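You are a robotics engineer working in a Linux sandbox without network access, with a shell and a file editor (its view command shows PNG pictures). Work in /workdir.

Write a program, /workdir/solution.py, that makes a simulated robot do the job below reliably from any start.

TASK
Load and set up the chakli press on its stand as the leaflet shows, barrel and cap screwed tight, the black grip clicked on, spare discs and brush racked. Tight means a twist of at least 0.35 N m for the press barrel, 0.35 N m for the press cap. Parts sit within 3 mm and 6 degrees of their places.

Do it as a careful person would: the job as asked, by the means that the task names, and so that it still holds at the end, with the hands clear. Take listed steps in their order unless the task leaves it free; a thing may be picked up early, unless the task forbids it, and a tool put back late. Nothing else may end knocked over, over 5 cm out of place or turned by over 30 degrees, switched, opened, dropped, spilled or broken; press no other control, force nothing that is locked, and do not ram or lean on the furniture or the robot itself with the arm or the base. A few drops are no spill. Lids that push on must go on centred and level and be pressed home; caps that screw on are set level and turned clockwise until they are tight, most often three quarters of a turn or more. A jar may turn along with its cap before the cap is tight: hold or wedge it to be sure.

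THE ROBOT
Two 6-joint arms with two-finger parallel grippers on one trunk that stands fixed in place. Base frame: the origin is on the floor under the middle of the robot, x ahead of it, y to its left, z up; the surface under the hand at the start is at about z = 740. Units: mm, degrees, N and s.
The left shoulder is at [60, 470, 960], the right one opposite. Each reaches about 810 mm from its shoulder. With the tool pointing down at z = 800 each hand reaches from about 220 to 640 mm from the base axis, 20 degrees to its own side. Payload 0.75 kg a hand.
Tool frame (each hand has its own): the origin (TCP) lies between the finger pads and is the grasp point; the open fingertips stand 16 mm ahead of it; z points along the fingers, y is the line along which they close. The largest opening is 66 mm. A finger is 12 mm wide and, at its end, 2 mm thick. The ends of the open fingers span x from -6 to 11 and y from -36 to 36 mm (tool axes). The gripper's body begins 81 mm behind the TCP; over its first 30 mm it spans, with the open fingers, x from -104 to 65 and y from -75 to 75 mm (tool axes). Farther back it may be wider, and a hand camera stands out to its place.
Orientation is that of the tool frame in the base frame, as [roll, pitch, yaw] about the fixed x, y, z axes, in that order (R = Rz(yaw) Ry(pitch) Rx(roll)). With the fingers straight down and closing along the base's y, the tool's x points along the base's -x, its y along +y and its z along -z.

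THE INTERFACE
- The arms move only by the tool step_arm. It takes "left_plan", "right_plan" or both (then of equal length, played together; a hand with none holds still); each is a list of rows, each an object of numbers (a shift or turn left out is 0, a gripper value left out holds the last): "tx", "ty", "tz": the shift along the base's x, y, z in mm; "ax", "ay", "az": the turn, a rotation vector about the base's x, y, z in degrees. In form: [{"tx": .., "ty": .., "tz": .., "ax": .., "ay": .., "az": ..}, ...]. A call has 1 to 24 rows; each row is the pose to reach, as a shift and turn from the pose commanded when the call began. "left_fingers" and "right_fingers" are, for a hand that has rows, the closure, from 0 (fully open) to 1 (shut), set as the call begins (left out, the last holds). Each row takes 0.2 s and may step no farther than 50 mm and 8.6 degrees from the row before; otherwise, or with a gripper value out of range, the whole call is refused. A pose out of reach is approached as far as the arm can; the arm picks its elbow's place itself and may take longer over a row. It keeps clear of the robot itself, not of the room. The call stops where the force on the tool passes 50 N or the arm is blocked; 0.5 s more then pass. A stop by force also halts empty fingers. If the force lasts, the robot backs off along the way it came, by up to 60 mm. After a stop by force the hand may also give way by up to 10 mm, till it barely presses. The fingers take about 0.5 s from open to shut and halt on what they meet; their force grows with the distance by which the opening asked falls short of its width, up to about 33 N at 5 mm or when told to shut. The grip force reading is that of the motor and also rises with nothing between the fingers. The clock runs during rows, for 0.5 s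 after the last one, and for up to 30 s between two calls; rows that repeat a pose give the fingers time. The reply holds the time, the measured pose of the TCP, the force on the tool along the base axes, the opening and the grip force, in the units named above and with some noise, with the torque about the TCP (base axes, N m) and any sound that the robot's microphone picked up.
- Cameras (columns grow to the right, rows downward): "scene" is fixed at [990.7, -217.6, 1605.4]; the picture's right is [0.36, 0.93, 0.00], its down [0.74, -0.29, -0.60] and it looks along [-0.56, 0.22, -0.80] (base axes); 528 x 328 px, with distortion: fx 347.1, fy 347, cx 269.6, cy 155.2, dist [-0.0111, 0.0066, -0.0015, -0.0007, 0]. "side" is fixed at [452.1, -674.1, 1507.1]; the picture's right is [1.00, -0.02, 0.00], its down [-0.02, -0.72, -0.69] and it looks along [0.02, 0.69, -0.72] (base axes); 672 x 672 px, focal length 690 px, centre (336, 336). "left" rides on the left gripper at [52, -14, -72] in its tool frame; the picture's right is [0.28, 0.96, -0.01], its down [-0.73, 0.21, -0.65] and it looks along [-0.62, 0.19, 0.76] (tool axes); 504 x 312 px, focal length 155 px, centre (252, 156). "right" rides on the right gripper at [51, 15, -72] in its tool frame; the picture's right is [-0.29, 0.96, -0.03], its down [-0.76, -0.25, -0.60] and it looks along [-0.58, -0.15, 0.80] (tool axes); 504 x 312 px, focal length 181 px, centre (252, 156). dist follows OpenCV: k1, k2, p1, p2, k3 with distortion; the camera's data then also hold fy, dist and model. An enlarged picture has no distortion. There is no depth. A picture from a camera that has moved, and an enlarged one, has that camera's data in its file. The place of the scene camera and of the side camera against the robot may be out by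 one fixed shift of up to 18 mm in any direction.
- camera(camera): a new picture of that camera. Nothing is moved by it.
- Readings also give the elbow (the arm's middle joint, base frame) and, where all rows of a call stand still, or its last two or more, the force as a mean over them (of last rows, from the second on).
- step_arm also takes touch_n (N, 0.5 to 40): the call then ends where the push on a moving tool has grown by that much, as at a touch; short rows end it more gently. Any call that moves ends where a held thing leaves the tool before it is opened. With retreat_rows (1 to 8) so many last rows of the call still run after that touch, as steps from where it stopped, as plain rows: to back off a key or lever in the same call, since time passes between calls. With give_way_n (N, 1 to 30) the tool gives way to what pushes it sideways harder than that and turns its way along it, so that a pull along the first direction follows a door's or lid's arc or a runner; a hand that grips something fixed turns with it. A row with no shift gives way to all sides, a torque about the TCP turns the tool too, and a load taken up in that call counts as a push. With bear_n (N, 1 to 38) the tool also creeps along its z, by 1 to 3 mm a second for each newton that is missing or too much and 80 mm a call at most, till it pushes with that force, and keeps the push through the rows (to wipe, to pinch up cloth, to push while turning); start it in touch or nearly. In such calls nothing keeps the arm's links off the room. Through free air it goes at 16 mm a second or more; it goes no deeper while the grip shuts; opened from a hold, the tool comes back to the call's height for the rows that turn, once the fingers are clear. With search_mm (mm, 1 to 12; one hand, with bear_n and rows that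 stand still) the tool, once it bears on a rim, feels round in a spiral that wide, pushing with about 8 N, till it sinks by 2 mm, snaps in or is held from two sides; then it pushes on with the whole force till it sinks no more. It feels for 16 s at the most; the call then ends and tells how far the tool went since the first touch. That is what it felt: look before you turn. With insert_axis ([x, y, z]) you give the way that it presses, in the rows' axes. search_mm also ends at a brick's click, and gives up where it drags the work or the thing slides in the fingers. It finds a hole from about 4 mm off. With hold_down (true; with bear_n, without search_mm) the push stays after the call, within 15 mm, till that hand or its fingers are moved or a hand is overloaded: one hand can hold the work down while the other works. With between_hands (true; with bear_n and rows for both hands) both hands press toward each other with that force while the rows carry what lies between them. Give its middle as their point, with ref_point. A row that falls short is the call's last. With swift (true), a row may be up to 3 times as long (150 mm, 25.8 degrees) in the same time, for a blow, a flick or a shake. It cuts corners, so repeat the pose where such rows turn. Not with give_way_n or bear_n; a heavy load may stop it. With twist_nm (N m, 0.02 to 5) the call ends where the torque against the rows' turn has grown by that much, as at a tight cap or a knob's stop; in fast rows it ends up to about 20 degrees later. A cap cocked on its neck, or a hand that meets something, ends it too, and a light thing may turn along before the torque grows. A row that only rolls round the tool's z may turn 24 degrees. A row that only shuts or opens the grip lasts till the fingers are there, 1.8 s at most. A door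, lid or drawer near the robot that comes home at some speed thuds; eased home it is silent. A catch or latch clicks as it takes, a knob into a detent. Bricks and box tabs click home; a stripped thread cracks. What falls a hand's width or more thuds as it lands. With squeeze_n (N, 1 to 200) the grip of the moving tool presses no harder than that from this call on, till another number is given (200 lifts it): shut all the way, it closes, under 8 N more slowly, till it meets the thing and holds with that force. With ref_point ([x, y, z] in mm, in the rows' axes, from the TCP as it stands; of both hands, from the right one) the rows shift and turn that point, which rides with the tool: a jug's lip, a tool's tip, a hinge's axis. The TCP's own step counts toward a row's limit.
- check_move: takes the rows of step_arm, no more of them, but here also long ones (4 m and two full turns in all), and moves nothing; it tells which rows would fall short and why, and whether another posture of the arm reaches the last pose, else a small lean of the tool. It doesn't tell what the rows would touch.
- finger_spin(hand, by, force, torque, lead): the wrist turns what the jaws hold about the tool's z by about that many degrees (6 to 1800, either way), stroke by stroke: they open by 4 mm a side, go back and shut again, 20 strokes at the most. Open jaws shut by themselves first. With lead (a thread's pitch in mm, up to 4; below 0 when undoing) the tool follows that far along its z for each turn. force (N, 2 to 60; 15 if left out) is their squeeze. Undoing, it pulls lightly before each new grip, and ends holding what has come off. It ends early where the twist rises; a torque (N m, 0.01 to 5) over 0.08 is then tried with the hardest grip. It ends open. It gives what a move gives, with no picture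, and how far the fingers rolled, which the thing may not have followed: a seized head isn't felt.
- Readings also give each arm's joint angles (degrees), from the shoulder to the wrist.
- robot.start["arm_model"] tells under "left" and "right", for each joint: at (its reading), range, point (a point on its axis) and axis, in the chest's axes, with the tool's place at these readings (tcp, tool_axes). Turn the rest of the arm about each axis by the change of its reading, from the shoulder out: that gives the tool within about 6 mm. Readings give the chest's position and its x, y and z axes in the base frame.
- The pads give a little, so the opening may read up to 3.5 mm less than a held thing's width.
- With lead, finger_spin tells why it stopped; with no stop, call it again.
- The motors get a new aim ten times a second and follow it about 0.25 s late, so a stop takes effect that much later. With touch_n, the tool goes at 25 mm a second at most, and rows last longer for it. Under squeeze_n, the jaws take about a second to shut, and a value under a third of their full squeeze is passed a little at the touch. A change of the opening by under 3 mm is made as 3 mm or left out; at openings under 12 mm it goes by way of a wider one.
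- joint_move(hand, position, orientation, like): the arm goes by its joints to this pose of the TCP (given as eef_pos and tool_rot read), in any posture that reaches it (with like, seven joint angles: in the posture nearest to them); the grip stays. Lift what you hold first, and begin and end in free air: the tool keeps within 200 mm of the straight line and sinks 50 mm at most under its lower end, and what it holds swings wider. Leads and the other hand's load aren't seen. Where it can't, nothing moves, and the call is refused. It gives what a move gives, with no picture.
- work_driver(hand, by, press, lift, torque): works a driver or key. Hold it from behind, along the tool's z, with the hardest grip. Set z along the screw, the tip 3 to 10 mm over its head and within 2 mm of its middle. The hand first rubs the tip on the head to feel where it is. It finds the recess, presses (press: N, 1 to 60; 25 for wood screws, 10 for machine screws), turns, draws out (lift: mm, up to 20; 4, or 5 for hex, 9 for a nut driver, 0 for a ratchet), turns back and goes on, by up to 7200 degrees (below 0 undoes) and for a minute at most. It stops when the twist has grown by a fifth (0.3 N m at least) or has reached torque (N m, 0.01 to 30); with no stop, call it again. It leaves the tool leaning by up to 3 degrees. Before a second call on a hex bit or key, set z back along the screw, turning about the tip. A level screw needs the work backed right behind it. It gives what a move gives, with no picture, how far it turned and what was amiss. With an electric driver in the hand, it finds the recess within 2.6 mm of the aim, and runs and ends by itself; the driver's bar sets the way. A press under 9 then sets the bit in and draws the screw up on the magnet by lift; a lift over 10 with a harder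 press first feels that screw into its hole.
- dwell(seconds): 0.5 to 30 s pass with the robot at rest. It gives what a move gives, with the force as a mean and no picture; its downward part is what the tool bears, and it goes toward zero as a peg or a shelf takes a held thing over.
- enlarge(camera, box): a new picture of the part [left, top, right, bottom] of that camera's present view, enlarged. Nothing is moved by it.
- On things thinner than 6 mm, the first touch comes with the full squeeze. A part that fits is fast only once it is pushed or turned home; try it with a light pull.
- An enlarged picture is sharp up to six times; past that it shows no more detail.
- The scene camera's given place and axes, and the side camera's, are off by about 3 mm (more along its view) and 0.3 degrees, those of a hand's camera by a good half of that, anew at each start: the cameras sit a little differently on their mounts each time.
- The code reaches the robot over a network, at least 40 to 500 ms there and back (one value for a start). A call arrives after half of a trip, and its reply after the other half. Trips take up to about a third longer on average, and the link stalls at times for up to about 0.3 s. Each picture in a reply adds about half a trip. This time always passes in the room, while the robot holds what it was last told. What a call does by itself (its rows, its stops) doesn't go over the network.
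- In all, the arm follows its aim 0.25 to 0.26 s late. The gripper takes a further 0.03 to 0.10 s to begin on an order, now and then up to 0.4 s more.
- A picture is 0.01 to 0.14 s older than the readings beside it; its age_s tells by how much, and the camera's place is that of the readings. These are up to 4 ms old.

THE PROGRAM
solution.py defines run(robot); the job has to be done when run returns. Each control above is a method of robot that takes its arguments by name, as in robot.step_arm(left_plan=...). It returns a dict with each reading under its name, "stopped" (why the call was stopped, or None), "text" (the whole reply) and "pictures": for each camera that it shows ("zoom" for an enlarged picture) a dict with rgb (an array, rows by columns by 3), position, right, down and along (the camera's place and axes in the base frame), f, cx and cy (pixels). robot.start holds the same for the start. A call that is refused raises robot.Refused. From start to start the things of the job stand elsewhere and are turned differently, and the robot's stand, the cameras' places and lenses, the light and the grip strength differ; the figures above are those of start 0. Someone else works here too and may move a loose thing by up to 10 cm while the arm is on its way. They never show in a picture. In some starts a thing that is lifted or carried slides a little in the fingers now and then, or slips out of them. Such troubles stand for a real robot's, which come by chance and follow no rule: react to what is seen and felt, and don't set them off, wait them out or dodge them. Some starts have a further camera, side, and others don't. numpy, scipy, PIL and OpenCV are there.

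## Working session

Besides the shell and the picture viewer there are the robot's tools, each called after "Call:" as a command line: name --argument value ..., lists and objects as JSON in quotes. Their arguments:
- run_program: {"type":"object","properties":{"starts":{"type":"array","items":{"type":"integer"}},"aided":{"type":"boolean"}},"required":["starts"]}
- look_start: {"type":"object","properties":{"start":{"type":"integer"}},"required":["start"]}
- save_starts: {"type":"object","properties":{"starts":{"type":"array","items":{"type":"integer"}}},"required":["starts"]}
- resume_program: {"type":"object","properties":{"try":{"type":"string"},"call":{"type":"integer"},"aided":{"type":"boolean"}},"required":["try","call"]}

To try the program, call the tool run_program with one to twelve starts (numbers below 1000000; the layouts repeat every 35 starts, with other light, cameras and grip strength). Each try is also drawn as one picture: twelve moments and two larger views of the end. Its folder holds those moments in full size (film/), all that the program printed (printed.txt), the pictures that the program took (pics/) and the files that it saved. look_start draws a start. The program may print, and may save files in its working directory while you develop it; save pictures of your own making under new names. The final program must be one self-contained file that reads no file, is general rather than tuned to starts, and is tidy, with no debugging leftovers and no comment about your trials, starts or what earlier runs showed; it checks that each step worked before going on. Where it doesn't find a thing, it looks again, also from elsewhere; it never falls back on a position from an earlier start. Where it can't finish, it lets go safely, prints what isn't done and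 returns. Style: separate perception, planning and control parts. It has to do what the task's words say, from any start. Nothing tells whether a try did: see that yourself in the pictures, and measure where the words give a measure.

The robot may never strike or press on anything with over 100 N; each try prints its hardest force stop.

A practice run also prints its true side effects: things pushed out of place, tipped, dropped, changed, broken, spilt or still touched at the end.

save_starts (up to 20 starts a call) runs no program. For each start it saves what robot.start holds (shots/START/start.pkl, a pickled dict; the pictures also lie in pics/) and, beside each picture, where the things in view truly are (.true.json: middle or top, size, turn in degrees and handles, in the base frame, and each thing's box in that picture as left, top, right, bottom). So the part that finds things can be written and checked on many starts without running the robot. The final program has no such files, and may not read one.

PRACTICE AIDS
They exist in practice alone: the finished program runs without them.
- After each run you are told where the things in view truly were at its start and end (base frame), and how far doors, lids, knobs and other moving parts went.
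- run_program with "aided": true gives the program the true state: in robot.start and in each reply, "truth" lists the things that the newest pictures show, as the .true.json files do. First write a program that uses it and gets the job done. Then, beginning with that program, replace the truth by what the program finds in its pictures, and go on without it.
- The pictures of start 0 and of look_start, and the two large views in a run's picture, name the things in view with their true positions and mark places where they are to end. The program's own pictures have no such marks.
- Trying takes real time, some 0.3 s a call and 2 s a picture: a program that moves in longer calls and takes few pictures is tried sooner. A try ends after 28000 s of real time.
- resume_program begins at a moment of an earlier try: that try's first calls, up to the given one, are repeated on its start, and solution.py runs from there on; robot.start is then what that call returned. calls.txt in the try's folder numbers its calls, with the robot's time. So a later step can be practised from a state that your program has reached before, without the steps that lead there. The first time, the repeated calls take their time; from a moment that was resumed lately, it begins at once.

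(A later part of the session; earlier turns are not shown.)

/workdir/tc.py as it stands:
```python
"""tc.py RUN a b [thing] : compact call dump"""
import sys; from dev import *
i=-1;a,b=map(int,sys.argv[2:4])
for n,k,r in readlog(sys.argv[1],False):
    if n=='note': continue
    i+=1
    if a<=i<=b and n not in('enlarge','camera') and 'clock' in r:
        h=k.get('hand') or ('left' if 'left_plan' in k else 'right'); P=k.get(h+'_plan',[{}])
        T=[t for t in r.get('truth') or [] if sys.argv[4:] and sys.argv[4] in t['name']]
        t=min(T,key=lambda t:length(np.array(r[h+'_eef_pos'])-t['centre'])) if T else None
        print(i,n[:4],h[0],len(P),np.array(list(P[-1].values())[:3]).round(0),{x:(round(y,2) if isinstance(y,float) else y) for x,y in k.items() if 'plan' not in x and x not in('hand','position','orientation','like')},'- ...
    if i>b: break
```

Call:
run_program --starts '[0,4,5,7,8,13,14,15,17,20,22,23]' --aided true

```text
start 0: the program ran to its end; ended at 305 s after 186 calls; force stops 0; side effects: press disc on the floor; picture: runs/030_start0/film.png
truly, at the start (base frame, mm): press stand middle [443.0, -49.0, 763.0], turned 11.0 degrees; steel press disc middle [485.0, -364.0, 775.0], turned 92.0 degrees; steel press disc middle [515.0, -362.0, 775.0], turned 92.0 degrees; steel press disc middle [545.0, -361.0, 775.0], turned 92.0 degrees; steel press disc middle [576.0, -360.0, 775.0], turned 92.0 degrees; steel press disc middle [606.0, -359.0, 775.0], turned 92.0 degrees; steel press disc middle [636.0, -357.0, 775.0], turned 92.0 degrees; six sided press ring middle [536.0, 157.0, 760.0], turned 96.0 degrees; brass star disc middle [442.0, -271.0, 762.0], turned 55.0 degrees; dough roll middle [409.0, 297.0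, 781.0], turned 97.0 degrees; press plunger middle [484.0, 222.0, 796.0], turned 31.0 degrees; steel wing grip middle [357.0, 193.0, 762.0], turned -91.0 degrees; blue disc brush middle [615.0, -284.0, 795.0], turned 88.0 degrees; press barrel middle [619.0, 381.0, 767.0], turned 29.0 degrees; press cap middle [480.0, 110.0, 765.0], turned 47.0 degrees; black palm grip middle [547.0, -250.0, 766.0], turned 60.0 degrees
truly, at the end (base frame, mm): press stand middle [411.0, -46.0, 763.0], turned 9.0 degrees; steel press disc middle [484.0, -364.0, 775.0], turned 92.0 degrees; steel press disc middle [515.0, -363.0, 775.0], turned 92.0 degrees; steel press disc middle [545.0, -361.0, 775.0], turned 92.0 degrees; steel press disc middle [575.0, -360.0, 775.0], turned 92.0 degrees; steel press disc middle [605.0, -359.0, 775.0], turned 92.0 degrees; steel press disc middle [467.0, 197.0, 80.0], turned -44.0 degrees; six sided press ring middle [536.0, 157.0, 760.0], turned 96.0 degrees; brass star disc middle [442.0, -271.0, 762.0], turned 55.0 degrees; dough roll middle [409.0, 297.0, 781.0], turned 97.0 degrees; press plunger middle [484.0, 222.0, 796.0], turned 31.0 degrees; steel wing grip middle [357.0, 193.0, 762.0], turned -91.0 degrees; blue disc brush middle [615.0, -285.0, 795.0], turned 88.0 degrees; press barrel middle [619.0, 381.0, 767.0], turned 29.0 degrees; press cap middle [480.0, 110.0, 765.0], turned 47.0 degrees; black palm grip middle [547.0, -250.0, 766.0], turned 60.0 degrees
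CRASH osts
    return np.array([[self.tool_costs(arm, pose @ part.symmetries @ hold.tool(part.scale),
                                           ~~~~~^~~~~~~~~~~~~~~~~
ValueError: matmul: Input operand 0 does not have enough dimensions (has 0, gufunc core with signature (n?,k),(k,m?)->(n?,m?) requires 1)

start 4: the program ran to its end; ended at 832 s after 468 calls; force stops 0; side effects: none; picture: runs/030_start4/film.png
truly, at the start (base frame, mm): press stand middle [505.0, -22.0, 772.0], turned 87.0 degrees; steel press disc middle [422.0, -311.0, 783.0], turned 87.0 degrees; steel press disc middle [451.0, -312.0, 783.0], turned 87.0 degrees; steel press disc middle [480.0, -313.0, 783.0], turned 87.0 degrees; steel press disc middle [508.0, -315.0, 783.0], turned 87.0 degrees; steel press disc middle [537.0, -316.0, 783.0], turned 87.0 degrees; steel press disc middle [566.0, -317.0, 783.0], turned 87.0 degrees; six sided press ring middle [521.0, 173.0, 770.0], turned 18.0 degrees; brass star disc middle [385.0, -220.0, 771.0], turned -110.0 degrees; dough roll middle [586.0, 341.0, 789.0], turned -60.0 degrees; press plunger middle [595.0, 267.0, 803.0], turned 28.0 degrees; steel wing grip middle [341.0, 281.0, 772.0], turned -77.0 degrees; blue disc brush middle [551.0, -249.0, 802.0], turned -115.0 degrees; press barrel middle [523.0, 358.0, 786.0], turned 83.0 degrees; press cap middle [442.0, 208.0, 775.0], turned -128.0 degrees; black palm grip middle [457.0, -215.0, 774.0], turned -139.0 degrees
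truly, at the end (base frame, mm): press stand middle [350.0, -37.0, 772.0], turned 90.0 degrees; steel press disc middle [307.0, -103.0, 783.0], turned 180.0 degrees; steel press disc middle [307.0, -76.0, 783.0], turned 180.0 degrees; steel press disc middle [305.0, -50.0, 783.0], turned 180.0 degrees; steel press disc middle [305.0, -23.0, 783.0], turned 180.0 degrees; steel press disc middle [305.0, 4.0, 783.0], turned 180.0 degrees; steel press disc middle [305.0, 30.0, 783.0], turned 180.0 degrees; six sided press ring middle [379.0, -37.0, 777.0], turned 90.0 degrees; brass star disc middle [379.0, -39.0, 775.0], turned -100.0 degrees; dough roll middle [586.0, 341.0, 789.0], turned -60.0 degrees; press plunger middle [606.0, 271.0, 803.0], turned 31.0 degrees; steel wing grip middle [341.0, 281.0, 772.0], turned -77.0 degrees; blue disc brush middle [550.0, -249.0, 802.0], turned -115.0 degrees; press barrel middle [568.0, 272.0, 787.0], turned -164.0 degrees; press cap middle [442.0, 208.0, 775.0], turned -128.0 degrees; black palm grip middle [456.0, -215.0, 774.0], turned -139.0 degrees
Stopped, because not found: barrel. Not done: barrel, dough, plunger, wing grip, cap, black grip, brush.

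start 5: the program ran to its end; ended at 1520 s after 880 calls; force stops 0; side effects: press dough broken; picture: runs/030_start5/film.png
truly, at the start (base frame, mm): press stand middle [441.0, 119.0, 769.0], turned -5.0 degrees; steel press disc middle [429.0, -222.0, 781.0], turned 98.0 degrees; steel press disc middle [459.0, -218.0, 781.0], turned 98.0 degrees; steel press disc middle [489.0, -214.0, 781.0], turned 98.0 degrees; steel press disc middle [519.0, -210.0, 781.0], turned 98.0 degrees; steel press disc middle [549.0, -206.0, 781.0], turned 98.0 degrees; steel press disc middle [579.0, -202.0, 781.0], turned 98.0 degrees; six sided press ring middle [535.0, 309.0, 767.0], turned -149.0 degrees; brass star disc middle [378.0, -132.0, 768.0], turned -75.0 degrees; dough roll middle [306.0, 470.0, 787.0], turned -58.0 degrees; press plunger middle [553.0, 421.0, 802.0], turned -126.0 degrees; steel wing grip middle [336.0, 375.0, 768.0], turned -89.0 degrees; blue disc brush middle [537.0, -125.0, 801.0], turned -136.0 degrees; press barrel middle [511.0, 481.0, 784.0], turned 169.0 degrees; press cap middle [445.0, 264.0, 772.0], turned 156.0 degrees; black palm grip middle [456.0, -94.0, 772.0], turned -76.0 degrees
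truly, at the end (base frame, mm): press stand middle [361.0, 44.0, 769.0], turned -17.0 degrees; steel press disc middle [308.0, 110.0, 781.0], turned 74.0 degrees; steel press disc middle [335.0, 102.0, 781.0], turned 73.0 degrees; steel press disc middle [362.0, 93.0, 781.0], turned 73.0 degrees; steel press disc middle [388.0, 83.0, 781.0], turned 73.0 degrees; steel press disc middle [416.0, 76.0, 781.0], turned 73.0 degrees; steel press disc middle [442.0, 67.0, 781.0], turned 73.0 degrees; six sided press ring middle [352.0, 15.0, 774.0], turned 102.0 degrees; brass star disc middle [353.0, 14.0, 772.0], turned -103.0 degrees; dough roll middle [352.0, 15.0, 799.0], turned 165.0 degrees; press plunger middle [352.0, 15.0, 870.0], turned 174.0 degrees; steel wing grip middle [353.0, 15.0, 847.0], turned 164.0 degrees; blue disc brush middle [536.0, -125.0, 801.0], turned -136.0 degrees; press barrel middle [352.0, 15.0, 818.0], turned 142.0 degrees; press cap middle [352.0, 15.0, 864.0], turned -83.0 degrees; black palm grip middle [352.0, 15.0, 915.0], turned -114.0 degrees
Stopped, because the black grip does not sit in its place. Not done: black grip, brush.

start 7: the program ran to its end; ended at 1399 s after 751 calls; force stops 0; side effects: none; picture: runs/030_start7/film.png
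truly, at the start (base frame, mm): press stand middle [449.0, -83.0, 769.0], turned -69.0 degrees; steel press disc middle [415.0, -423.0, 779.0], turned 98.0 degrees; steel press disc middle [443.0, -419.0, 779.0], turned 98.0 degrees; steel press disc middle [472.0, -416.0, 779.0], turned 98.0 degrees; steel press disc middle [500.0, -412.0, 779.0], turned 98.0 degrees; steel press disc middle [529.0, -408.0, 779.0], turned 98.0 degrees; steel press disc middle [557.0, -404.0, 779.0], turned 98.0 degrees; six sided press ring middle [536.0, 89.0, 767.0], turned -61.0 degrees; brass star disc middle [368.0, -339.0, 768.0], turned -84.0 degrees; dough roll middle [327.0, 289.0, 787.0], turned 171.0 degrees; press plunger middle [471.0, 289.0, 801.0], turned -85.0 degrees; steel wing grip middle [344.0, 199.0, 770.0], turned 71.0 degrees; blue disc brush middle [531.0, -296.0, 799.0], turned -143.0 degrees; press barrel middle [476.0, 232.0, 784.0], turned -6.0 degrees; press cap middle [422.0, 130.0, 772.0], turned 44.0 degrees; black palm grip middle [443.0, -314.0, 771.0], turned -97.0 degrees
truly, at the end (base frame, mm): press stand middle [393.0, -49.0, 769.0], turned -74.0 degrees; steel press disc middle [417.0, 28.0, 779.0], turned -164.0 degrees; steel press disc middle [422.0, 2.0, 780.0], turned -164.0 degrees; steel press disc middle [430.0, -23.0, 780.0], turned -163.0 degrees; steel press disc middle [438.0, -51.0, 779.0], turned -165.0 degrees; steel press disc middle [445.0, -76.0, 779.0], turned -164.0 degrees; steel press disc middle [453.0, -101.0, 780.0], turned 17.0 degrees; six sided press ring middle [365.0, -57.0, 773.0], turned -75.0 degrees; brass star disc middle [365.0, -56.0, 772.0], turned -65.0 degrees; dough roll middle [365.0, -57.0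, 800.0], turned -63.0 degrees; press plunger middle [365.0, -58.0, 870.0], turned -81.0 degrees; steel wing grip middle [365.0, -57.0, 843.0], turned 105.0 degrees; blue disc brush middle [367.0, -136.0, 812.0], turned -99.0 degrees; press barrel middle [365.0, -57.0, 815.0], turned 113.0 degrees; press cap middle [365.0, -57.0, 859.0], turned -11.0 degrees; black palm grip middle [365.0, -58.0, 912.0], turned -63.0 degrees

start 8: the program ran to its end; ended at 1637 s after 830 calls; force stops 0; side effects: none; picture: runs/030_start8/film.png
truly, at the start (base frame, mm): press stand middle [430.0, -9.0, 760.0], turned 97.0 degrees; steel press disc middle [486.0, -306.0, 772.0], turned 97.0 degrees; steel press disc middle [517.0, -302.0, 772.0], turned 97.0 degrees; steel press disc middle [548.0, -299.0, 772.0], turned 97.0 degrees; steel press disc middle [579.0, -295.0, 772.0], turned 97.0 degrees; steel press disc middle [610.0, -291.0, 772.0], turned 97.0 degrees; steel press disc middle [640.0, -288.0, 772.0], turned 97.0 degrees; six sided press ring middle [545.0, 168.0, 757.0], turned 145.0 degrees; brass star disc middle [437.0, -213.0, 759.0], turned 95.0 degrees; dough roll middle [358.0, 338.0, 778.0], turned -106.0 degrees; press plunger middle [427.0, 146.0, 793.0], turned -111.0 degrees; steel wing grip middle [377.0, 237.0, 758.0], turned 85.0 degrees; blue disc brush middle [588.0, -190.0, 793.0], turned 14.0 degrees; press barrel middle [511.0, 281.0, 775.0], turned -171.0 degrees; press cap middle [467.0, 197.0, 762.0], turned -59.0 degrees; black palm grip middle [493.0, -195.0, 763.0], turned -41.0 degrees
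truly, at the end (base frame, mm): press stand middle [378.0, -25.0, 760.0], turned 98.0 degrees; steel press disc middle [342.0, -103.0, 772.0], turned 8.0 degrees; steel press disc middle [336.0, -75.0, 772.0], turned -172.0 degrees; steel press disc middle [334.0, -46.0, 772.0], turned -172.0 degrees; steel press disc middle [330.0, -17.0, 772.0], turned -172.0 degrees; steel press disc middle [325.0, 12.0, 772.0], turned -172.0 degrees; steel press disc middle [319.0, 40.0, 772.0], turned -172.0 degrees; six sided press ring middle [409.0, -21.0, 765.0], turned 97.0 degrees; brass star disc middle [408.0, -21.0, 764.0], turned 134.0 degrees; dough roll middle [410.0, -21.0, 795.0], turned -79.0 degrees; press plunger middle [409.0, -21.0, 871.0], turned -162.0 degrees; steel wing grip middle [409.0, -21.0, 841.0], turned -82.0 degrees; blue disc brush middle [419.0, 65.0, 808.0], turned 3.0 degrees; press barrel middle [409.0, -21.0, 810.0], turned 58.0 degrees; press cap middle [409.0, -21.0, 858.0], turned -152.0 degrees; black palm grip middle [409.0, -21.0, 916.0], turned -38.0 degrees

start 13: the program ran to its end; ended at 1559 s after 843 calls; force stops 0; side effects: none; picture: runs/030_start13/film.png
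truly, at the start (base frame, mm): press stand middle [421.0, -86.0, 755.0], turned -7.0 degrees; steel press disc middle [320.0, -444.0, 766.0], turned 86.0 degrees; steel press disc middle [368.0, -440.0, 766.0], turned 92.0 degrees; steel press disc middle [397.0, -439.0, 766.0], turned 92.0 degrees; steel press disc middle [426.0, -439.0, 766.0], turned 92.0 degrees; steel press disc middle [455.0, -438.0, 766.0], turned 92.0 degrees; steel press disc middle [484.0, -437.0, 766.0], turned 92.0 degrees; six sided press ring middle [516.0, 109.0, 754.0], turned -130.0 degrees; brass star disc middle [297.0, -347.0, 754.0], turned 119.0 degrees; dough roll middle [326.0, 71.0, 773.0], turned -159.0 degrees; press plunger middle [349.0, 310.0, 788.0], turned -141.0 degrees; steel wing grip middle [317.0, 200.0, 756.0], turned 92.0 degrees; blue disc brush middle [446.0, -344.0, 785.0], turned -29.0 degrees; press barrel middle [512.0, 190.0, 771.0], turned -26.0 degrees; press cap middle [418.0, 111.0, 759.0], turned 21.0 degrees; black palm grip middle [374.0, -340.0, 757.0], turned -88.0 degrees
truly, at the end (base frame, mm): press stand middle [357.0, -38.0, 755.0], turned -11.0 degrees; steel press disc middle [299.0, 17.0, 766.0], turned 79.0 degrees; steel press disc middle [326.0, 13.0, 766.0], turned 79.0 degrees; steel press disc middle [352.0, 7.0, 766.0], turned 79.0 degrees; steel press disc middle [378.0, 2.0, 766.0], turned 79.0 degrees; steel press disc middle [405.0, -2.0, 766.0], turned 79.0 degrees; steel press disc middle [432.0, -6.0, 766.0], turned 79.0 degrees; six sided press ring middle [352.0, -67.0, 760.0], turned -133.0 degrees; brass star disc middle [352.0, -68.0, 758.0], turned -173.0 degrees; dough roll middle [351.0, -67.0, 787.0],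 turned 170.0 degrees; press plunger middle [352.0, -67.0, 858.0], turned 125.0 degrees; steel wing grip middle [351.0, -67.0, 830.0], turned -13.0 degrees; blue disc brush middle [423.0, -102.0, 799.0], turned 119.0 degrees; press barrel middle [352.0, -67.0, 802.0], turned 119.0 degrees; press cap middle [352.0, -67.0, 846.0], turned -4.0 degrees; black palm grip middle [352.0, -67.0, 900.0], turned -99.0 degrees

start 14: the program ran to its end; ended at 1440 s after 841 calls; force stops 0; side effects: none; picture: runs/030_start14/film.png
truly, at the start (base frame, mm): press stand middle [510.0, 1.0, 771.0], turned -83.0 degrees; steel press disc middle [374.0, -279.0, 782.0], turned 90.0 degrees; steel press disc middle [403.0, -279.0, 782.0], turned 90.0 degrees; steel press disc middle [433.0, -279.0, 782.0], turned 90.0 degrees; steel press disc middle [462.0, -279.0, 782.0], turned 90.0 degrees; steel press disc middle [491.0, -279.0, 782.0], turned 90.0 degrees; steel press disc middle [521.0, -278.0, 782.0], turned 90.0 degrees; six sided press ring middle [575.0, 251.0, 770.0], turned -23.0 degrees; brass star disc middle [332.0, -185.0, 770.0], turned 91.0 degrees; dough roll middle [506.0, 411.0, 790.0], turned -59.0 degrees; press plunger middle [496.0, 319.0, 804.0], turned -118.0 degrees; steel wing grip middle [379.0, 316.0, 772.0], turned 106.0 degrees; blue disc brush middle [493.0, -200.0, 802.0], turned -6.0 degrees; press barrel middle [616.0, 337.0, 787.0], turned -68.0 degrees; press cap middle [482.0, 231.0, 775.0], turned 129.0 degrees; black palm grip middle [377.0, 17.0, 762.0], turned 67.0 degrees
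truly, at the end (base frame, mm): press stand middle [336.0, -12.0, 771.0], turned -90.0 degrees; steel press disc middle [382.0, 56.0, 782.0], turned -2.0 degrees; steel press disc middle [381.0, 30.0, 782.0], turned -180.0 degrees; steel press disc middle [380.0, 1.0, 782.0], turned 178.0 degrees; steel press disc middle [380.0, -27.0, 782.0], turned 179.0 degrees; steel press disc middle [380.0, -53.0, 782.0], turned -180.0 degrees; steel press disc middle [380.0, -82.0, 782.0], turned 180.0 degrees; six sided press ring middle [306.0, -12.0, 776.0], turned -32.0 degrees; brass star disc middle [307.0, -12.0, 774.0], turned 78.0 degrees; dough roll middle [306.0, -12.0, 804.0], turned -70.0 degrees; press plunger middle [306.0, -12.0, 875.0], turned -170.0 degrees; steel wing grip middle [306.0, -12.0, 847.0], turned 88.0 degrees; blue disc brush middle [285.0, -91.0, 816.0], turned 24.0 degrees; press barrel middle [306.0, -12.0, 819.0], turned -67.0 degrees; press cap middle [306.0, -12.0, 864.0], turned 5.0 degrees; black palm grip middle [306.0, -12.0, 918.0], turned 63.0 degrees

start 15: the program ran to its end; ended at 769 s after 404 calls; force stops 0; side effects: none; picture: runs/030_start15/film.png
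truly, at the start (base frame, mm): press stand middle [555.0, -115.0, 756.0], turned -1.0 degrees; steel press disc middle [427.0, -414.0, 767.0], turned 97.0 degrees; steel press disc middle [476.0, -394.0, 768.0], turned 98.0 degrees; steel press disc middle [506.0, -390.0, 768.0], turned 98.0 degrees; steel press disc middle [537.0, -386.0, 768.0], turned 98.0 degrees; steel press disc middle [568.0, -381.0, 768.0], turned 98.0 degrees; steel press disc middle [618.0, -360.0, 767.0], turned 103.0 degrees; six sided press ring middle [583.0, 154.0, 754.0], turned -3.0 degrees; brass star disc middle [394.0, -311.0, 755.0], turned 107.0 degrees; dough roll middle [382.0, 312.0, 774.0], turned 62.0 degrees; press plunger middle [650.0, 292.0, 777.0], turned 3.0 degrees; steel wing grip middle [379.0, 199.0, 756.0], turned 114.0 degrees; blue disc brush middle [570.0, -284.0, 788.0], turned -69.0 degrees; press barrel middle [574.0, 311.0, 772.0], turned 94.0 degrees; press cap middle [568.0, 18.0, 746.0], turned -82.0 degrees; black palm grip middle [471.0, -303.0, 758.0], turned 108.0 degrees
truly, at the end (base frame, mm): press stand middle [414.0, -44.0, 756.0], turned -10.0 degrees; steel press disc middle [351.0, 14.0, 767.0], turned 80.0 degrees; steel press disc middle [380.0, 10.0, 767.0], turned 80.0 degrees; steel press disc middle [408.0, 4.0, 768.0], turned 80.0 degrees; steel press disc middle [437.0, 1.0, 767.0], turned 80.0 degrees; steel press disc middle [465.0, -3.0, 768.0], turned 80.0 degrees; steel press disc middle [493.0, -10.0, 767.0], turned 80.0 degrees; six sided press ring middle [409.0, -75.0, 761.0], turned 50.0 degrees; brass star disc middle [409.0, -77.0, 759.0], turned 120.0 degrees; dough roll middle [382.0, 312.0, 774.0], turned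 62.0 degrees; press plunger middle [650.0, 292.0, 777.0], turned 3.0 degrees; steel wing grip middle [379.0, 199.0, 756.0], turned 114.0 degrees; blue disc brush middle [570.0, -284.0, 788.0], turned -69.0 degrees; press barrel middle [483.0, 163.0, 772.0], turned 155.0 degrees; press cap middle [558.0, 18.0, 746.0], turned -84.0 degrees; black palm grip middle [471.0, -303.0, 758.0], turned 108.0 degrees
Stopped, because the stand was not found. Not done: barrel, dough, plunger, wing grip, cap, black grip, brush.

start 17: the program ran to its end; ended at 1513 s after 793 calls; force stops 0; side effects: none; picture: runs/030_start17/film.png
truly, at the start (base frame, mm): press stand middle [448.0, -31.0, 766.0], turned 104.0 degrees; steel press disc middle [412.0, -315.0, 778.0], turned 87.0 degrees; steel press disc middle [442.0, -317.0, 778.0], turned 87.0 degrees; steel press disc middle [472.0, -318.0, 778.0], turned 87.0 degrees; steel press disc middle [502.0, -320.0, 778.0], turned 87.0 degrees; steel press disc middle [531.0, -321.0, 778.0], turned 87.0 degrees; steel press disc middle [561.0, -322.0, 778.0], turned 87.0 degrees; six sided press ring middle [534.0, 193.0, 765.0], turned 89.0 degrees; brass star disc middle [381.0, -225.0, 766.0], turned 116.0 degrees; dough roll middle [632.0, 345.0, 761.0], turned 94.0 degrees; press plunger middle [436.0, 320.0, 800.0], turned 110.0 degrees; steel wing grip middle [334.0, 224.0, 768.0], turned 85.0 degrees; blue disc brush middle [541.0, -243.0, 798.0], turned -96.0 degrees; press barrel middle [504.0, 329.0, 781.0], turned 119.0 degrees; press cap middle [450.0, 151.0, 770.0], turned 45.0 degrees; black palm grip middle [453.0, -210.0, 769.0], turned 25.0 degrees
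truly, at the end (base frame, mm): press stand middle [352.0, -29.0, 766.0], turned 113.0 degrees; steel press disc middle [339.0, -110.0, 778.0], turned 23.0 degrees; steel press disc middle [326.0, -85.0, 778.0], turned 23.0 degrees; steel press disc middle [315.0, -60.0, 778.0], turned 23.0 degrees; steel press disc middle [304.0, -34.0, 778.0], turned 23.0 degrees; steel press disc middle [294.0, -9.0, 778.0], turned 23.0 degrees; steel press disc middle [283.0, 17.0, 778.0], turned -157.0 degrees; six sided press ring middle [379.0, -17.0, 771.0], turned 51.0 degrees; brass star disc middle [379.0, -17.0, 770.0], turned 81.0 degrees; dough roll middle [380.0, -17.0, 800.0], turned -116.0 degrees; press plunger middle [380.0, -18.0, 872.0], turned 32.0 degrees; steel wing grip middle [379.0, -17.0, 843.0], turned 112.0 degrees; blue disc brush middle [368.0, 65.0, 812.0], turned -72.0 degrees; press barrel middle [379.0, -17.0, 814.0], turned -10.0 degrees; press cap middle [379.0, -17.0, 860.0], turned -49.0 degrees; black palm grip middle [380.0, -18.0, 915.0], turned 19.0 degrees

start 20: the program ran to its end; ended at 1460 s after 788 calls; force stops 0; side effects: none; picture: runs/030_start20/film.png
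truly, at the start (base frame, mm): press stand middle [502.0, -1.0, 762.0], turned -101.0 degrees; steel press disc middle [373.0, -282.0, 773.0], turned 84.0 degrees; steel press disc middle [404.0, -285.0, 773.0], turned 84.0 degrees; steel press disc middle [435.0, -288.0, 773.0], turned 84.0 degrees; steel press disc middle [466.0, -292.0, 773.0], turned 84.0 degrees; steel press disc middle [496.0, -295.0, 773.0], turned 84.0 degrees; steel press disc middle [527.0, -298.0, 773.0], turned 84.0 degrees; six sided press ring middle [548.0, 229.0, 759.0], turned -94.0 degrees; brass star disc middle [342.0, -179.0, 761.0], turned -112.0 degrees; dough roll middle [425.0, 324.0, 780.0], turned 88.0 degrees; press plunger middle [500.0, 282.0, 795.0], turned 3.0 degrees; steel wing grip middle [342.0, 274.0, 761.0], turned 75.0 degrees; blue disc brush middle [504.0, -204.0, 794.0], turned 95.0 degrees; press barrel middle [564.0, 405.0, 773.0], turned 49.0 degrees; press cap middle [467.0, 194.0, 764.0], turned -33.0 degrees; black palm grip middle [434.0, -205.0, 764.0], turned -24.0 degrees
truly, at the end (base frame, mm): press stand middle [361.0, 2.0, 762.0], turned -108.0 degrees; steel press disc middle [429.0, 56.0, 774.0], turned 162.0 degrees; steel press disc middle [421.0, 28.0, 774.0], turned 162.0 degrees; steel press disc middle [409.0, 2.0, 774.0], turned 162.0 degrees; steel press disc middle [400.0, -27.0, 774.0], turned 162.0 degrees; steel press disc middle [391.0, -54.0, 773.0], turned 162.0 degrees; steel press disc middle [382.0, -82.0, 774.0], turned 162.0 degrees; six sided press ring middle [331.0, 11.0, 767.0], turned -110.0 degrees; brass star disc middle [332.0, 11.0, 765.0], turned -144.0 degrees; dough roll middle [331.0, 12.0, 796.0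], turned 49.0 degrees; press plunger middle [331.0, 12.0, 871.0], turned -3.0 degrees; steel wing grip middle [332.0, 11.0, 842.0], turned 71.0 degrees; blue disc brush middle [284.0, -60.0, 809.0], turned 116.0 degrees; press barrel middle [331.0, 11.0, 812.0], turned 81.0 degrees; press cap middle [331.0, 11.0, 859.0], turned -49.0 degrees; black palm grip middle [331.0, 12.0, 916.0], turned 42.0 degrees

start 22: the program ran to its end; ended at 1563 s after 778 calls; force stops 0; side effects: none; picture: runs/030_start22/film.png
truly, at the start (base frame, mm): press stand middle [412.0, -26.0, 756.0], turned -44.0 degrees; steel press disc middle [417.0, -340.0, 767.0], turned 95.0 degrees; steel press disc middle [465.0, -350.0, 767.0], turned 94.0 degrees; steel press disc middle [493.0, -348.0, 767.0], turned 94.0 degrees; steel press disc middle [522.0, -346.0, 767.0], turned 94.0 degrees; steel press disc middle [550.0, -344.0, 767.0], turned 94.0 degrees; steel press disc middle [597.0, -333.0, 767.0], turned 96.0 degrees; six sided press ring middle [537.0, 141.0, 754.0], turned -149.0 degrees; brass star disc middle [395.0, -265.0, 755.0], turned 118.0 degrees; dough roll middle [478.0, 412.0, 751.0], turned 176.0 degrees; press plunger middle [434.0, 249.0, 787.0], turned -81.0 degrees; steel wing grip middle [355.0, 235.0, 756.0], turned 87.0 degrees; blue disc brush middle [570.0, -243.0, 786.0], turned -149.0 degrees; press barrel middle [590.0, 370.0, 766.0], turned 41.0 degrees; press cap middle [462.0, 171.0, 759.0], turned 76.0 degrees; black palm grip middle [465.0, -271.0, 758.0], turned -55.0 degrees
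truly, at the end (base frame, mm): press stand middle [411.0, -26.0, 756.0], turned -45.0 degrees; steel press disc middle [396.0, 52.0, 767.0], turned 45.0 degrees; steel press disc middle [415.0, 33.0, 767.0], turned 45.0 degrees; steel press disc middle [434.0, 15.0, 767.0], turned 46.0 degrees; steel press disc middle [452.0, -4.0, 767.0], turned 45.0 degrees; steel press disc middle [471.0, -22.0, 767.0], turned 46.0 degrees; steel press disc middle [490.0, -41.0, 767.0], turned 45.0 degrees; six sided press ring middle [392.0, -46.0, 761.0], turned -166.0 degrees; brass star disc middle [392.0, -47.0, 759.0], turned 173.0 degrees; dough roll middle [390.0, -46.0, 788.0], turned 119.0 degrees; press plunger middle [392.0, -47.0, 857.0], turned -168.0 degrees; steel wing grip middle [392.0, -47.0, 829.0], turned -46.0 degrees; blue disc brush middle [431.0, -114.0, 799.0], turned -74.0 degrees; press barrel middle [392.0, -46.0, 802.0], turned 131.0 degrees; press cap middle [392.0, -46.0, 845.0], turned 164.0 degrees; black palm grip middle [392.0, -47.0, 898.0], turned -50.0 degrees

start 23: the program ran to its end; ended at 1063 s after 632 calls; force stops 0; side effects: none; picture: runs/030_start23/film.png
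truly, at the start (base frame, mm): press stand middle [525.0, -94.0, 769.0], turned -174.0 degrees; steel press disc middle [432.0, -389.0, 781.0], turned 79.0 degrees; steel press disc middle [462.0, -395.0, 781.0], turned 79.0 degrees; steel press disc middle [492.0, -400.0, 781.0], turned 79.0 degrees; steel press disc middle [522.0, -406.0, 781.0], turned 79.0 degrees; steel press disc middle [552.0, -412.0, 781.0], turned 79.0 degrees; steel press disc middle [582.0, -417.0, 781.0], turned 79.0 degrees; six sided press ring middle [566.0, 129.0, 767.0], turned 71.0 degrees; brass star disc middle [405.0, -290.0, 769.0], turned -103.0 degrees; dough roll middle [466.0, 309.0, 787.0], turned -79.0 degrees; press plunger middle [549.0, 328.0, 803.0], turned 44.0 degrees; steel wing grip middle [361.0, 231.0, 768.0], turned 67.0 degrees; blue disc brush middle [576.0, -337.0, 802.0], turned 104.0 degrees; press barrel middle [631.0, 282.0, 782.0], turned 51.0 degrees; press cap middle [510.0, 37.0, 760.0], turned 94.0 degrees; black palm grip middle [495.0, -316.0, 772.0], turned -18.0 degrees
truly, at the end (base frame, mm): press stand middle [421.0, -91.0, 769.0], turned -163.0 degrees; steel press disc middle [504.0, -115.0, 781.0], turned 107.0 degrees; steel press disc middle [476.0, -121.0, 781.0], turned 107.0 degrees; steel press disc middle [450.0, -132.0, 781.0], turned 108.0 degrees; steel press disc middle [422.0, -139.0, 781.0], turned 107.0 degrees; steel press disc middle [395.0, -148.0, 781.0], turned 108.0 degrees; steel press disc middle [367.0, -156.0, 781.0], turned 108.0 degrees; six sided press ring middle [412.0, -62.0, 775.0], turned 15.0 degrees; brass star disc middle [410.0, -63.0, 773.0], turned -77.0 degrees; dough roll middle [412.0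, -62.0, 804.0], turned -164.0 degrees; press plunger middle [549.0, 328.0, 803.0], turned 44.0 degrees; steel wing grip middle [361.0, 231.0, 768.0], turned 67.0 degrees; blue disc brush middle [576.0, -337.0, 802.0], turned 104.0 degrees; press barrel middle [412.0, -62.0, 819.0], turned -171.0 degrees; press cap middle [509.0, 38.0, 760.0], turned 92.0 degrees; black palm grip middle [495.0, -316.0, 772.0], turned -18.0 degrees
Stopped, because not found: dough. Not done: dough, plunger, wing grip, cap, black grip, brush.
```

```bash
cd /workdir; ./rs 030; ./lg 030_start0 112 | cut -c1-200 | head -60
```

```text
0: d0! d0!
13: d1 d1 d1 d1 d1 d1 rin1 sta0 bar1 dou1 plu1 win1 cap5 bla1 bru1
14: d2 d1 d1 d1 d1 d1 rin2 sta0 bar1 dou1 plu1 win5 cap2 bla1 bru1
15: d1 d1 d1 d1 d1 d1 rin0 rin1 sta0 bar0
17: d1 d1 d1 d1 d1 d1 rin2 sta0 bar1 dou1 plu1 win1 cap2 bla1 bru0 bru1
20: d0 d1 d0 d1 d1 d1 d1 d1 rin1 sta0 bar1 dou1 plu1 win1 cap2 bla1 bru1
22: d1 d1 d1 d1 d1 d1 rin1 sta0 bar1 dou1 plu2 win4 cap0 cap2 bla1 bru1
23: d1 d1 d1 d1 d1 d1 rin1 sta0 bar1 dou1
4: d1 d1 d1 d1 d1 d1 rin1 sta0 bar0!
5: d1 d1 d1 d1 d1 d1 rin1 sta0 bar1 dou1 plu1 win1 cap5 bla1! bla1! bla1! bla1! bla1! bla1!
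7: d1 d1 d1 d1 d1 d1 rin1 sta0 bar1 dou1 plu1 win1 cap2 bla1 bru1
8: d1 d0 d0! d1 d1 d1 d1 d1 rin2 sta0 bar1 dou1 plu1 win1 cap3 bla1 bru0 bru1
114 see cap 0.72 1197 [0.1 0.8 -0.2] [0.0 -0.8 -0.0]
114 stand shift [-30. 0. -0.] [] 17.2 8.36
114 drag [-30. 0. -0.] 0.13
119 see stand 0.84 [392] [0.6 -0.2 0.0 0.0]
121 see stand 0.85 [327] [-0.2 -0.1 -0.0 -0.0]
122 settle [1.2 0.74 1.1 0.0 -0.1 0.1]
129 closed stand gap 53.2 of 54.3 [0.12 -0.6 -0.3 0.1 -0.0 -0.0]
130 dragged [6.02 -2.5 -1.4] [-9.9 -0.2 -0.0] 52.8 [10.3 1.1 5.]
131 dragged [4.14 -3.1 -1.6] [-9.1 -0.8 -0.0] 52.8 [11.9 4.9 4.2]
132 dragged [3.74 -3.1 -1.5] [-8.5 -1.4 -0.0] 52.8 [3.3 -4.5 15.6]
133 dragged [3.76 -3.0 -1.5] [-7.8 -1.9 -0.0] 53.2 [5. -2.7 15.4]
139 see stand 0.86 [493] [0.6 -0.2 0.5 -1.8]
139 stand now [-3.14 3.4 0.5 0. 0. -1.9]
139 stand shift [0. 0. 0.] [] 7.61 7.61
139 STEP spare disc 11.72 right [0. 0. 1.2] [-0.8 0. -0.5] False [-4. 42. 85. -34. 29. 17.]
142 see spare disc 0.7 186 [-1.34 -0.6 0.9] [-0.0 -2.3 -2.2]
144 see spare disc 0.84 164 [5.0 1.2 -5.0] [0. -0.4 2.6]
145 settle [-0.99 1.4 -0.2 0.1 0.1 0.0]
148 settle [0.08 -0.0 -0.2 0.0 -0.0 -0.1]
151 settle [0.34 -0.3 0.4 -0.1 -0.2 -0.1]
153 MISHAP the fingers did not get round the part
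153 STEP spare disc 3.77 right [13. 0. 1.2] [-1. 0. 0.] False [-6. 59. 44. -10. 76. -92.]
156 see spare disc 0.45 144 [0.8 -1.8 -0.5] [-0.0 4.2 -0.0]
158 see spare disc 0.33 182 [0.3 0.2 0.] [-0.0 0.9 0.5]
166 found spare disc [773.07 -213.9 762.1] [-0.4 0.8 0.1] 0.4 1.02
170 see spare disc 0.4 378 [5.23 -2.7 0.8] [-0.8 -0.3 -2.1]
179 resync True [-1.22 -0.7 10.9 0.2 -1.3 -0.1]
186 STOPPED step_arm stopped in row 6 (right hand): the held thing left the tool; the commanded pose is now the measured one
186 SOUND heard: thud, thud
186 MISHAP the right arm was stopped: stopped in row 6 (right hand): the held thing left the tool; the commanded pose is now the measured one
186 Traceback (most recent call last):
 File "solution.py", line 2548, in run
 try: _run(REC)
 ~~~~^^^^^
 File "solution.py", line 2507, in run
 action()
 ~~~~~~^^
 File "solution.py", line 2323, in work
 self.persist(self.mount, step)
 ~~~~~~~~~~~~^^^^^^^^^^^^^^^^^^
 File "solution.py", line 2332, in persist
 return action(*arguments)
 File "solution.py", line 2451, in mount
 arm = self.fetch(step)
 File "solution.py", line 2409, in fetch
 move = self.planner.move(part, self.place_of(step, step.seat, step.drop))
 File "solution.py", line 1328, in move
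 picks, places = (self.hold_costs(part, pose, relief) for pose in (part.pose, goal))
 ^^^^^^^^^^^^^
 File "solution.py", line 1328, in <genexpr>
 picks, places = (self.hold_costs(part, pose, relief) for pose in (part.pose, goal))
 ~~~~~~~~~~~~~~~^^^^^^^^^^^^^^^^^^^^
 File "solution.py", line 1315, in hold_costs
 return np.array([[self.tool_costs(arm, pose @ part.symmetries @ hold.tool(part.scale),
 ~~~~~^~~~~~~~~~~~~~~~~
ValueError: matmul: Input operand 0 does not have enough dimensions (has 0, gufunc core with signature (n?,k),(k,m?)->(n?,m?) requires 1)

186 END mem 207
```

```bash
cd /workdir && python tc.py 030_start0 140 160 "press disc"; ./ovs 030_start0 142 144 156 158; ./lg 030_start8 | grep -A22 "STEP spare" | sed -n 12,50p | cut -c1-170; for r in runs/030*; do grep -h "stand now" $r/log.txt | sed 's/.*now//' | tr -s ' ' | tr '\n' ' '; done
```

```text
140 step r 2 [0. 0. 0.] {'right_fingers': 0.01, 'squeeze_n': 200} -> [381.6, -101.1, 1059.5] F [-0.2, -0.3, -2.5] gap 65.8 0.0  ([485.0, -364.0, 775.0], 92.0, 90)
141 step r 14 [ 225. -273. -209.] {} -> [603.4, -374.3, 863.4] F [1.5, -0.3, 2.2] gap 65.8 0.0  ([606.0, -359.0, 775.0], 92.0, 90)
143 step r 6 [  8.  14. -41.] {} -> [610.7, -363.1, 823.0] F [1.2, -0.8, 1.9] gap 65.8 0.1  ([606.0, -359.0, 775.0], 92.0, 90)
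145 step r 8 [ 20.  10. -24.] {} -> [627.3, -353.0, 795.9] F [-6.5, -0.8, 1.1] gap 65.8 0.1  ([636.0, -357.0, 775.0], 92.0, 90)
146 step r 6 [  2.  -3. -10.] {} -> [630.4, -355.0, 790.5] F [-4.6, -0.7, 6.8] gap 65.5 0.0  ([636.0, -357.0, 775.0], 92.0, 90)
147 step r 6 [-5.  3. -4.] {} -> [630.6, -355.5, 790.3] F [-4.7, -0.6, 6.5] gap 65.5 0.1  ([636.0, -357.0, 775.0], 92.0, 90)
148 step r 4 [ 5.  0. 29.] {} -> [628.4, -354.4, 795.9] F [6.2, -0.5, -5.2] gap 65.8 0.0  ([636.0, -357.0, 775.0], 92.0, 90)
149 step r 6 [ -0.  -0. -25.] {} -> [631.4, -355.4, 790.5] F [-7.8, -1.3, 7.2] gap 65.8 0.0  ([636.0, -357.0, 775.0], 92.0, 90)
150 step r 7 [-3. -0. -3.] {} -> [631.8, -355.4, 790.3] F [0.6, -0.7, 7.3] gap 65.5 0.1  ([636.0, -357.0, 775.0], 92.0, 90)
151 step r 5 [ 4.  1. 28.] {} -> [628.7, -354.6, 796.7] F [7.2, 0.8, -4.6] gap 65.8 0.0  ([636.0, -357.0, 775.0], 92.0, 90)
152 step r 6 [  0.  -3. -25.] {} -> [629.8, -355.2, 790.7] F [-6.3, -0.4, 7.8] gap 65.5 0.0  ([636.0, -357.0, 775.0], 92.0, 90)
153 step r 6 [-2.  3. -1.] {} -> [630.1, -355.3, 790.7] F [-8.4, -1.9, 8.2] gap 65.5 0.1  ([636.0, -357.0, 775.0], 92.0, 90)
154 step r 2 [0. 0. 0.] {'right_fingers': 0.78, 'squeeze_n': 200} -> [629.4, -355.6, 787.5] F [-3.7, -0.7, 4.3] gap 43.8 32.8  ([636.0, -359.0, 775.0], 93.0, 90)
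155 step r 19 [  6. -20.  87.] {} -> [635.8, -373.0, 871.3] F [-13.6, -1.1, -0.8] gap 43.8 32.9  ([636.0, -366.0, 859.0], 19.0, 130)
157 step r 7 [ -6.   3. -46.] {} -> [629.3, -370.1, 826.0] F [-12.6, -1.4, 1.0] gap 43.8 32.8  ([628.0, -363.0, 814.0], 19.0, 129)
159 step r 18 [-86. -11. 191.] {} -> [547.9, -380.7, 1006.4] F [0.5, 0.4, -2.7] gap 43.8 32.8  ([541.0, -384.0, 990.0], 115.0, 120)
158 down 2 [-0.86 -0.6 -0.5 -0.3 0.1 -0.1]
164 see stand 0.84 [144] [-0.1 0.1 -0.0 -0.0]
167 see spare disc 0.87 296 [-0.2 0.2 0.0] [0.0 0.0 0.0]
167 SITS spare disc [68.51 47.1 8.5] [-1.0 -0.4 -0.5] 0.26
167 STEP spare disc 1.05 right [13. 0. 1.2] [-1. 0. 0.] False [-9. 47. 71. 1. 52. -3.]
170 see spare disc 0.69 182 [-2.0 0.4 -1.9] [-3.8 -0.4 -0.1]
172 see spare disc 0.64 158 [-4.0 -0.2 -5.0] [-4.0 -0.4 0.0]
172 STEP spare disc 1.58 right [13. 0. 1.2] [-1. 0. 0.] False [-13. 56. 56. 8. 70. -9.]
174 see spare disc 0.69 172 [5.4 1.8 5.2] [-2.3 -0.2 -0.0]
176 see spare disc 0.64 162 [-5.5 -0.7 -3.7] [-3.1 -0.3 -0.0]
177 settle [0.35 -0.4 0.1 0.1 0.1 0.]
180 closed spare disc gap 0.0 of 2.49 [0.2 -0.1 -1.7 -0.2 0.1 0.0]
180 MISHAP the fingers did not close on the spare disc
192 found spare disc [614.22 -286.7 769.5] [0.9 0.1 0.] 0.6 5.36
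196 see spare disc 0.66 444 [-1.9 -0.1 0.9] [0.0 -0.2 0.4]
196 STEP spare disc 2.66 right [13. 0. 1.2] [-1. 0. 0.] False [-14. 58. 48. -10. 73. -94.]
199 see spare disc 0.84 184 [0.0 0.4 0.4] [-0.0 0.2 -0.2]
201 see spare disc 0.81 180 [-0.3 -0.0 -0.0] [-0.0 0.3 0.0]
201 see spare disc 0.84 364 [-0.1 -0. 0.0] [-0.0 0.2 0.0]
202 settle [0.18 -0.5 1.1 -0.1 0.0 0.1]
204 closed spare disc gap 1.2 of 2.49 [-1.0 -0.1 -0.3 0.1 -0.2 0.0]
207 held spare disc 0.86 92 1.2 [-0.5 -0.0 -0.8] [-0.0 -0. -0.0]
207 lookout [0. 0. 0.]
208 see stand 0.93 [253] [0.0 0.1 0.1 -0.0]
209 settle [-0.32 -2.1 -0.1 -0.0 0.0 -0.0]
211 settle [0.54 0.2 -1.0 0.0 0.0 -0.0]
212 rim 0 [-0.5 -0.03 -2.9] [0.1 0.0 -0.0]
213 rim 0 [0.24 0.1 -5.4] [0.1 0.0 -0.1]
214 down 2 [-0.77 0.2 -0.1 0.0 -0.1 -0.1]
220 see stand 0.94 [282] [0.4 0.0 0.1 0.0]
223 see spare disc 0.87 300 [0.7 0.1 -0.4] [-0.2 -0.0 0.0]
223 SITS spare disc [41.18 45.8 8.4] [0.0 0.4 -0.5] 0.26
223 STEP spare disc 1.59 right [13. 0. 1.2] [-1. 0. 0.] False [-19. 52. 60. -0. 69. 78.]
225 see spare disc 0.79 186 [-0.2 -0.0 0.3] [-0.0 0.0 -0.0]
227 see spare disc 0.78 180 [0.1 -0.1 0.] [0.0 -0.0 0.0]
227 see spare disc 0.8 366 [0.07 -0.0 -0.0] [-0. 0.0 0.0]
228 settle [-0.56 -0.4 -1.2 0.1 0.1 -0.1]
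230 closed spare disc gap 1.2 of 2.49 [-0.0 0.5 -0.6 -0.2 -0.1 0.0]
232 held spare disc 0.82 88 1.2 [0.0 -0.0 -1.0] [-0.0 -0. 0.0]
 [-3.14 3.49 0.54 0. 0. -1.93]  [ 6.63 -2.68 0.36 0. 0. -2.22]  [-1.4 -0.48 -0.14 0. 0. -0.52]  [ 5.72 -1.98 -0.08 0. 0. -3.1 ]  [ 3.45 1.21 -0.64 0. 0. 9.81]  [ 9.18 -6.71 -0.09 0. 0. -6.98]  [15.98 3.24 -0.38 0. 0. 11.76]  [34.46 3.76 -0.69 0. 0. 1.34]  [-0.28 2.74 -0.3 0. 0. 1.68]  [-25.25 -19.28 0.23 0. 0. -5.79]  [14.51 -4.08 0.04 0. 0. -0.15]  [-2.07 3.33 -0.78 0. 0. 1.24] 
```

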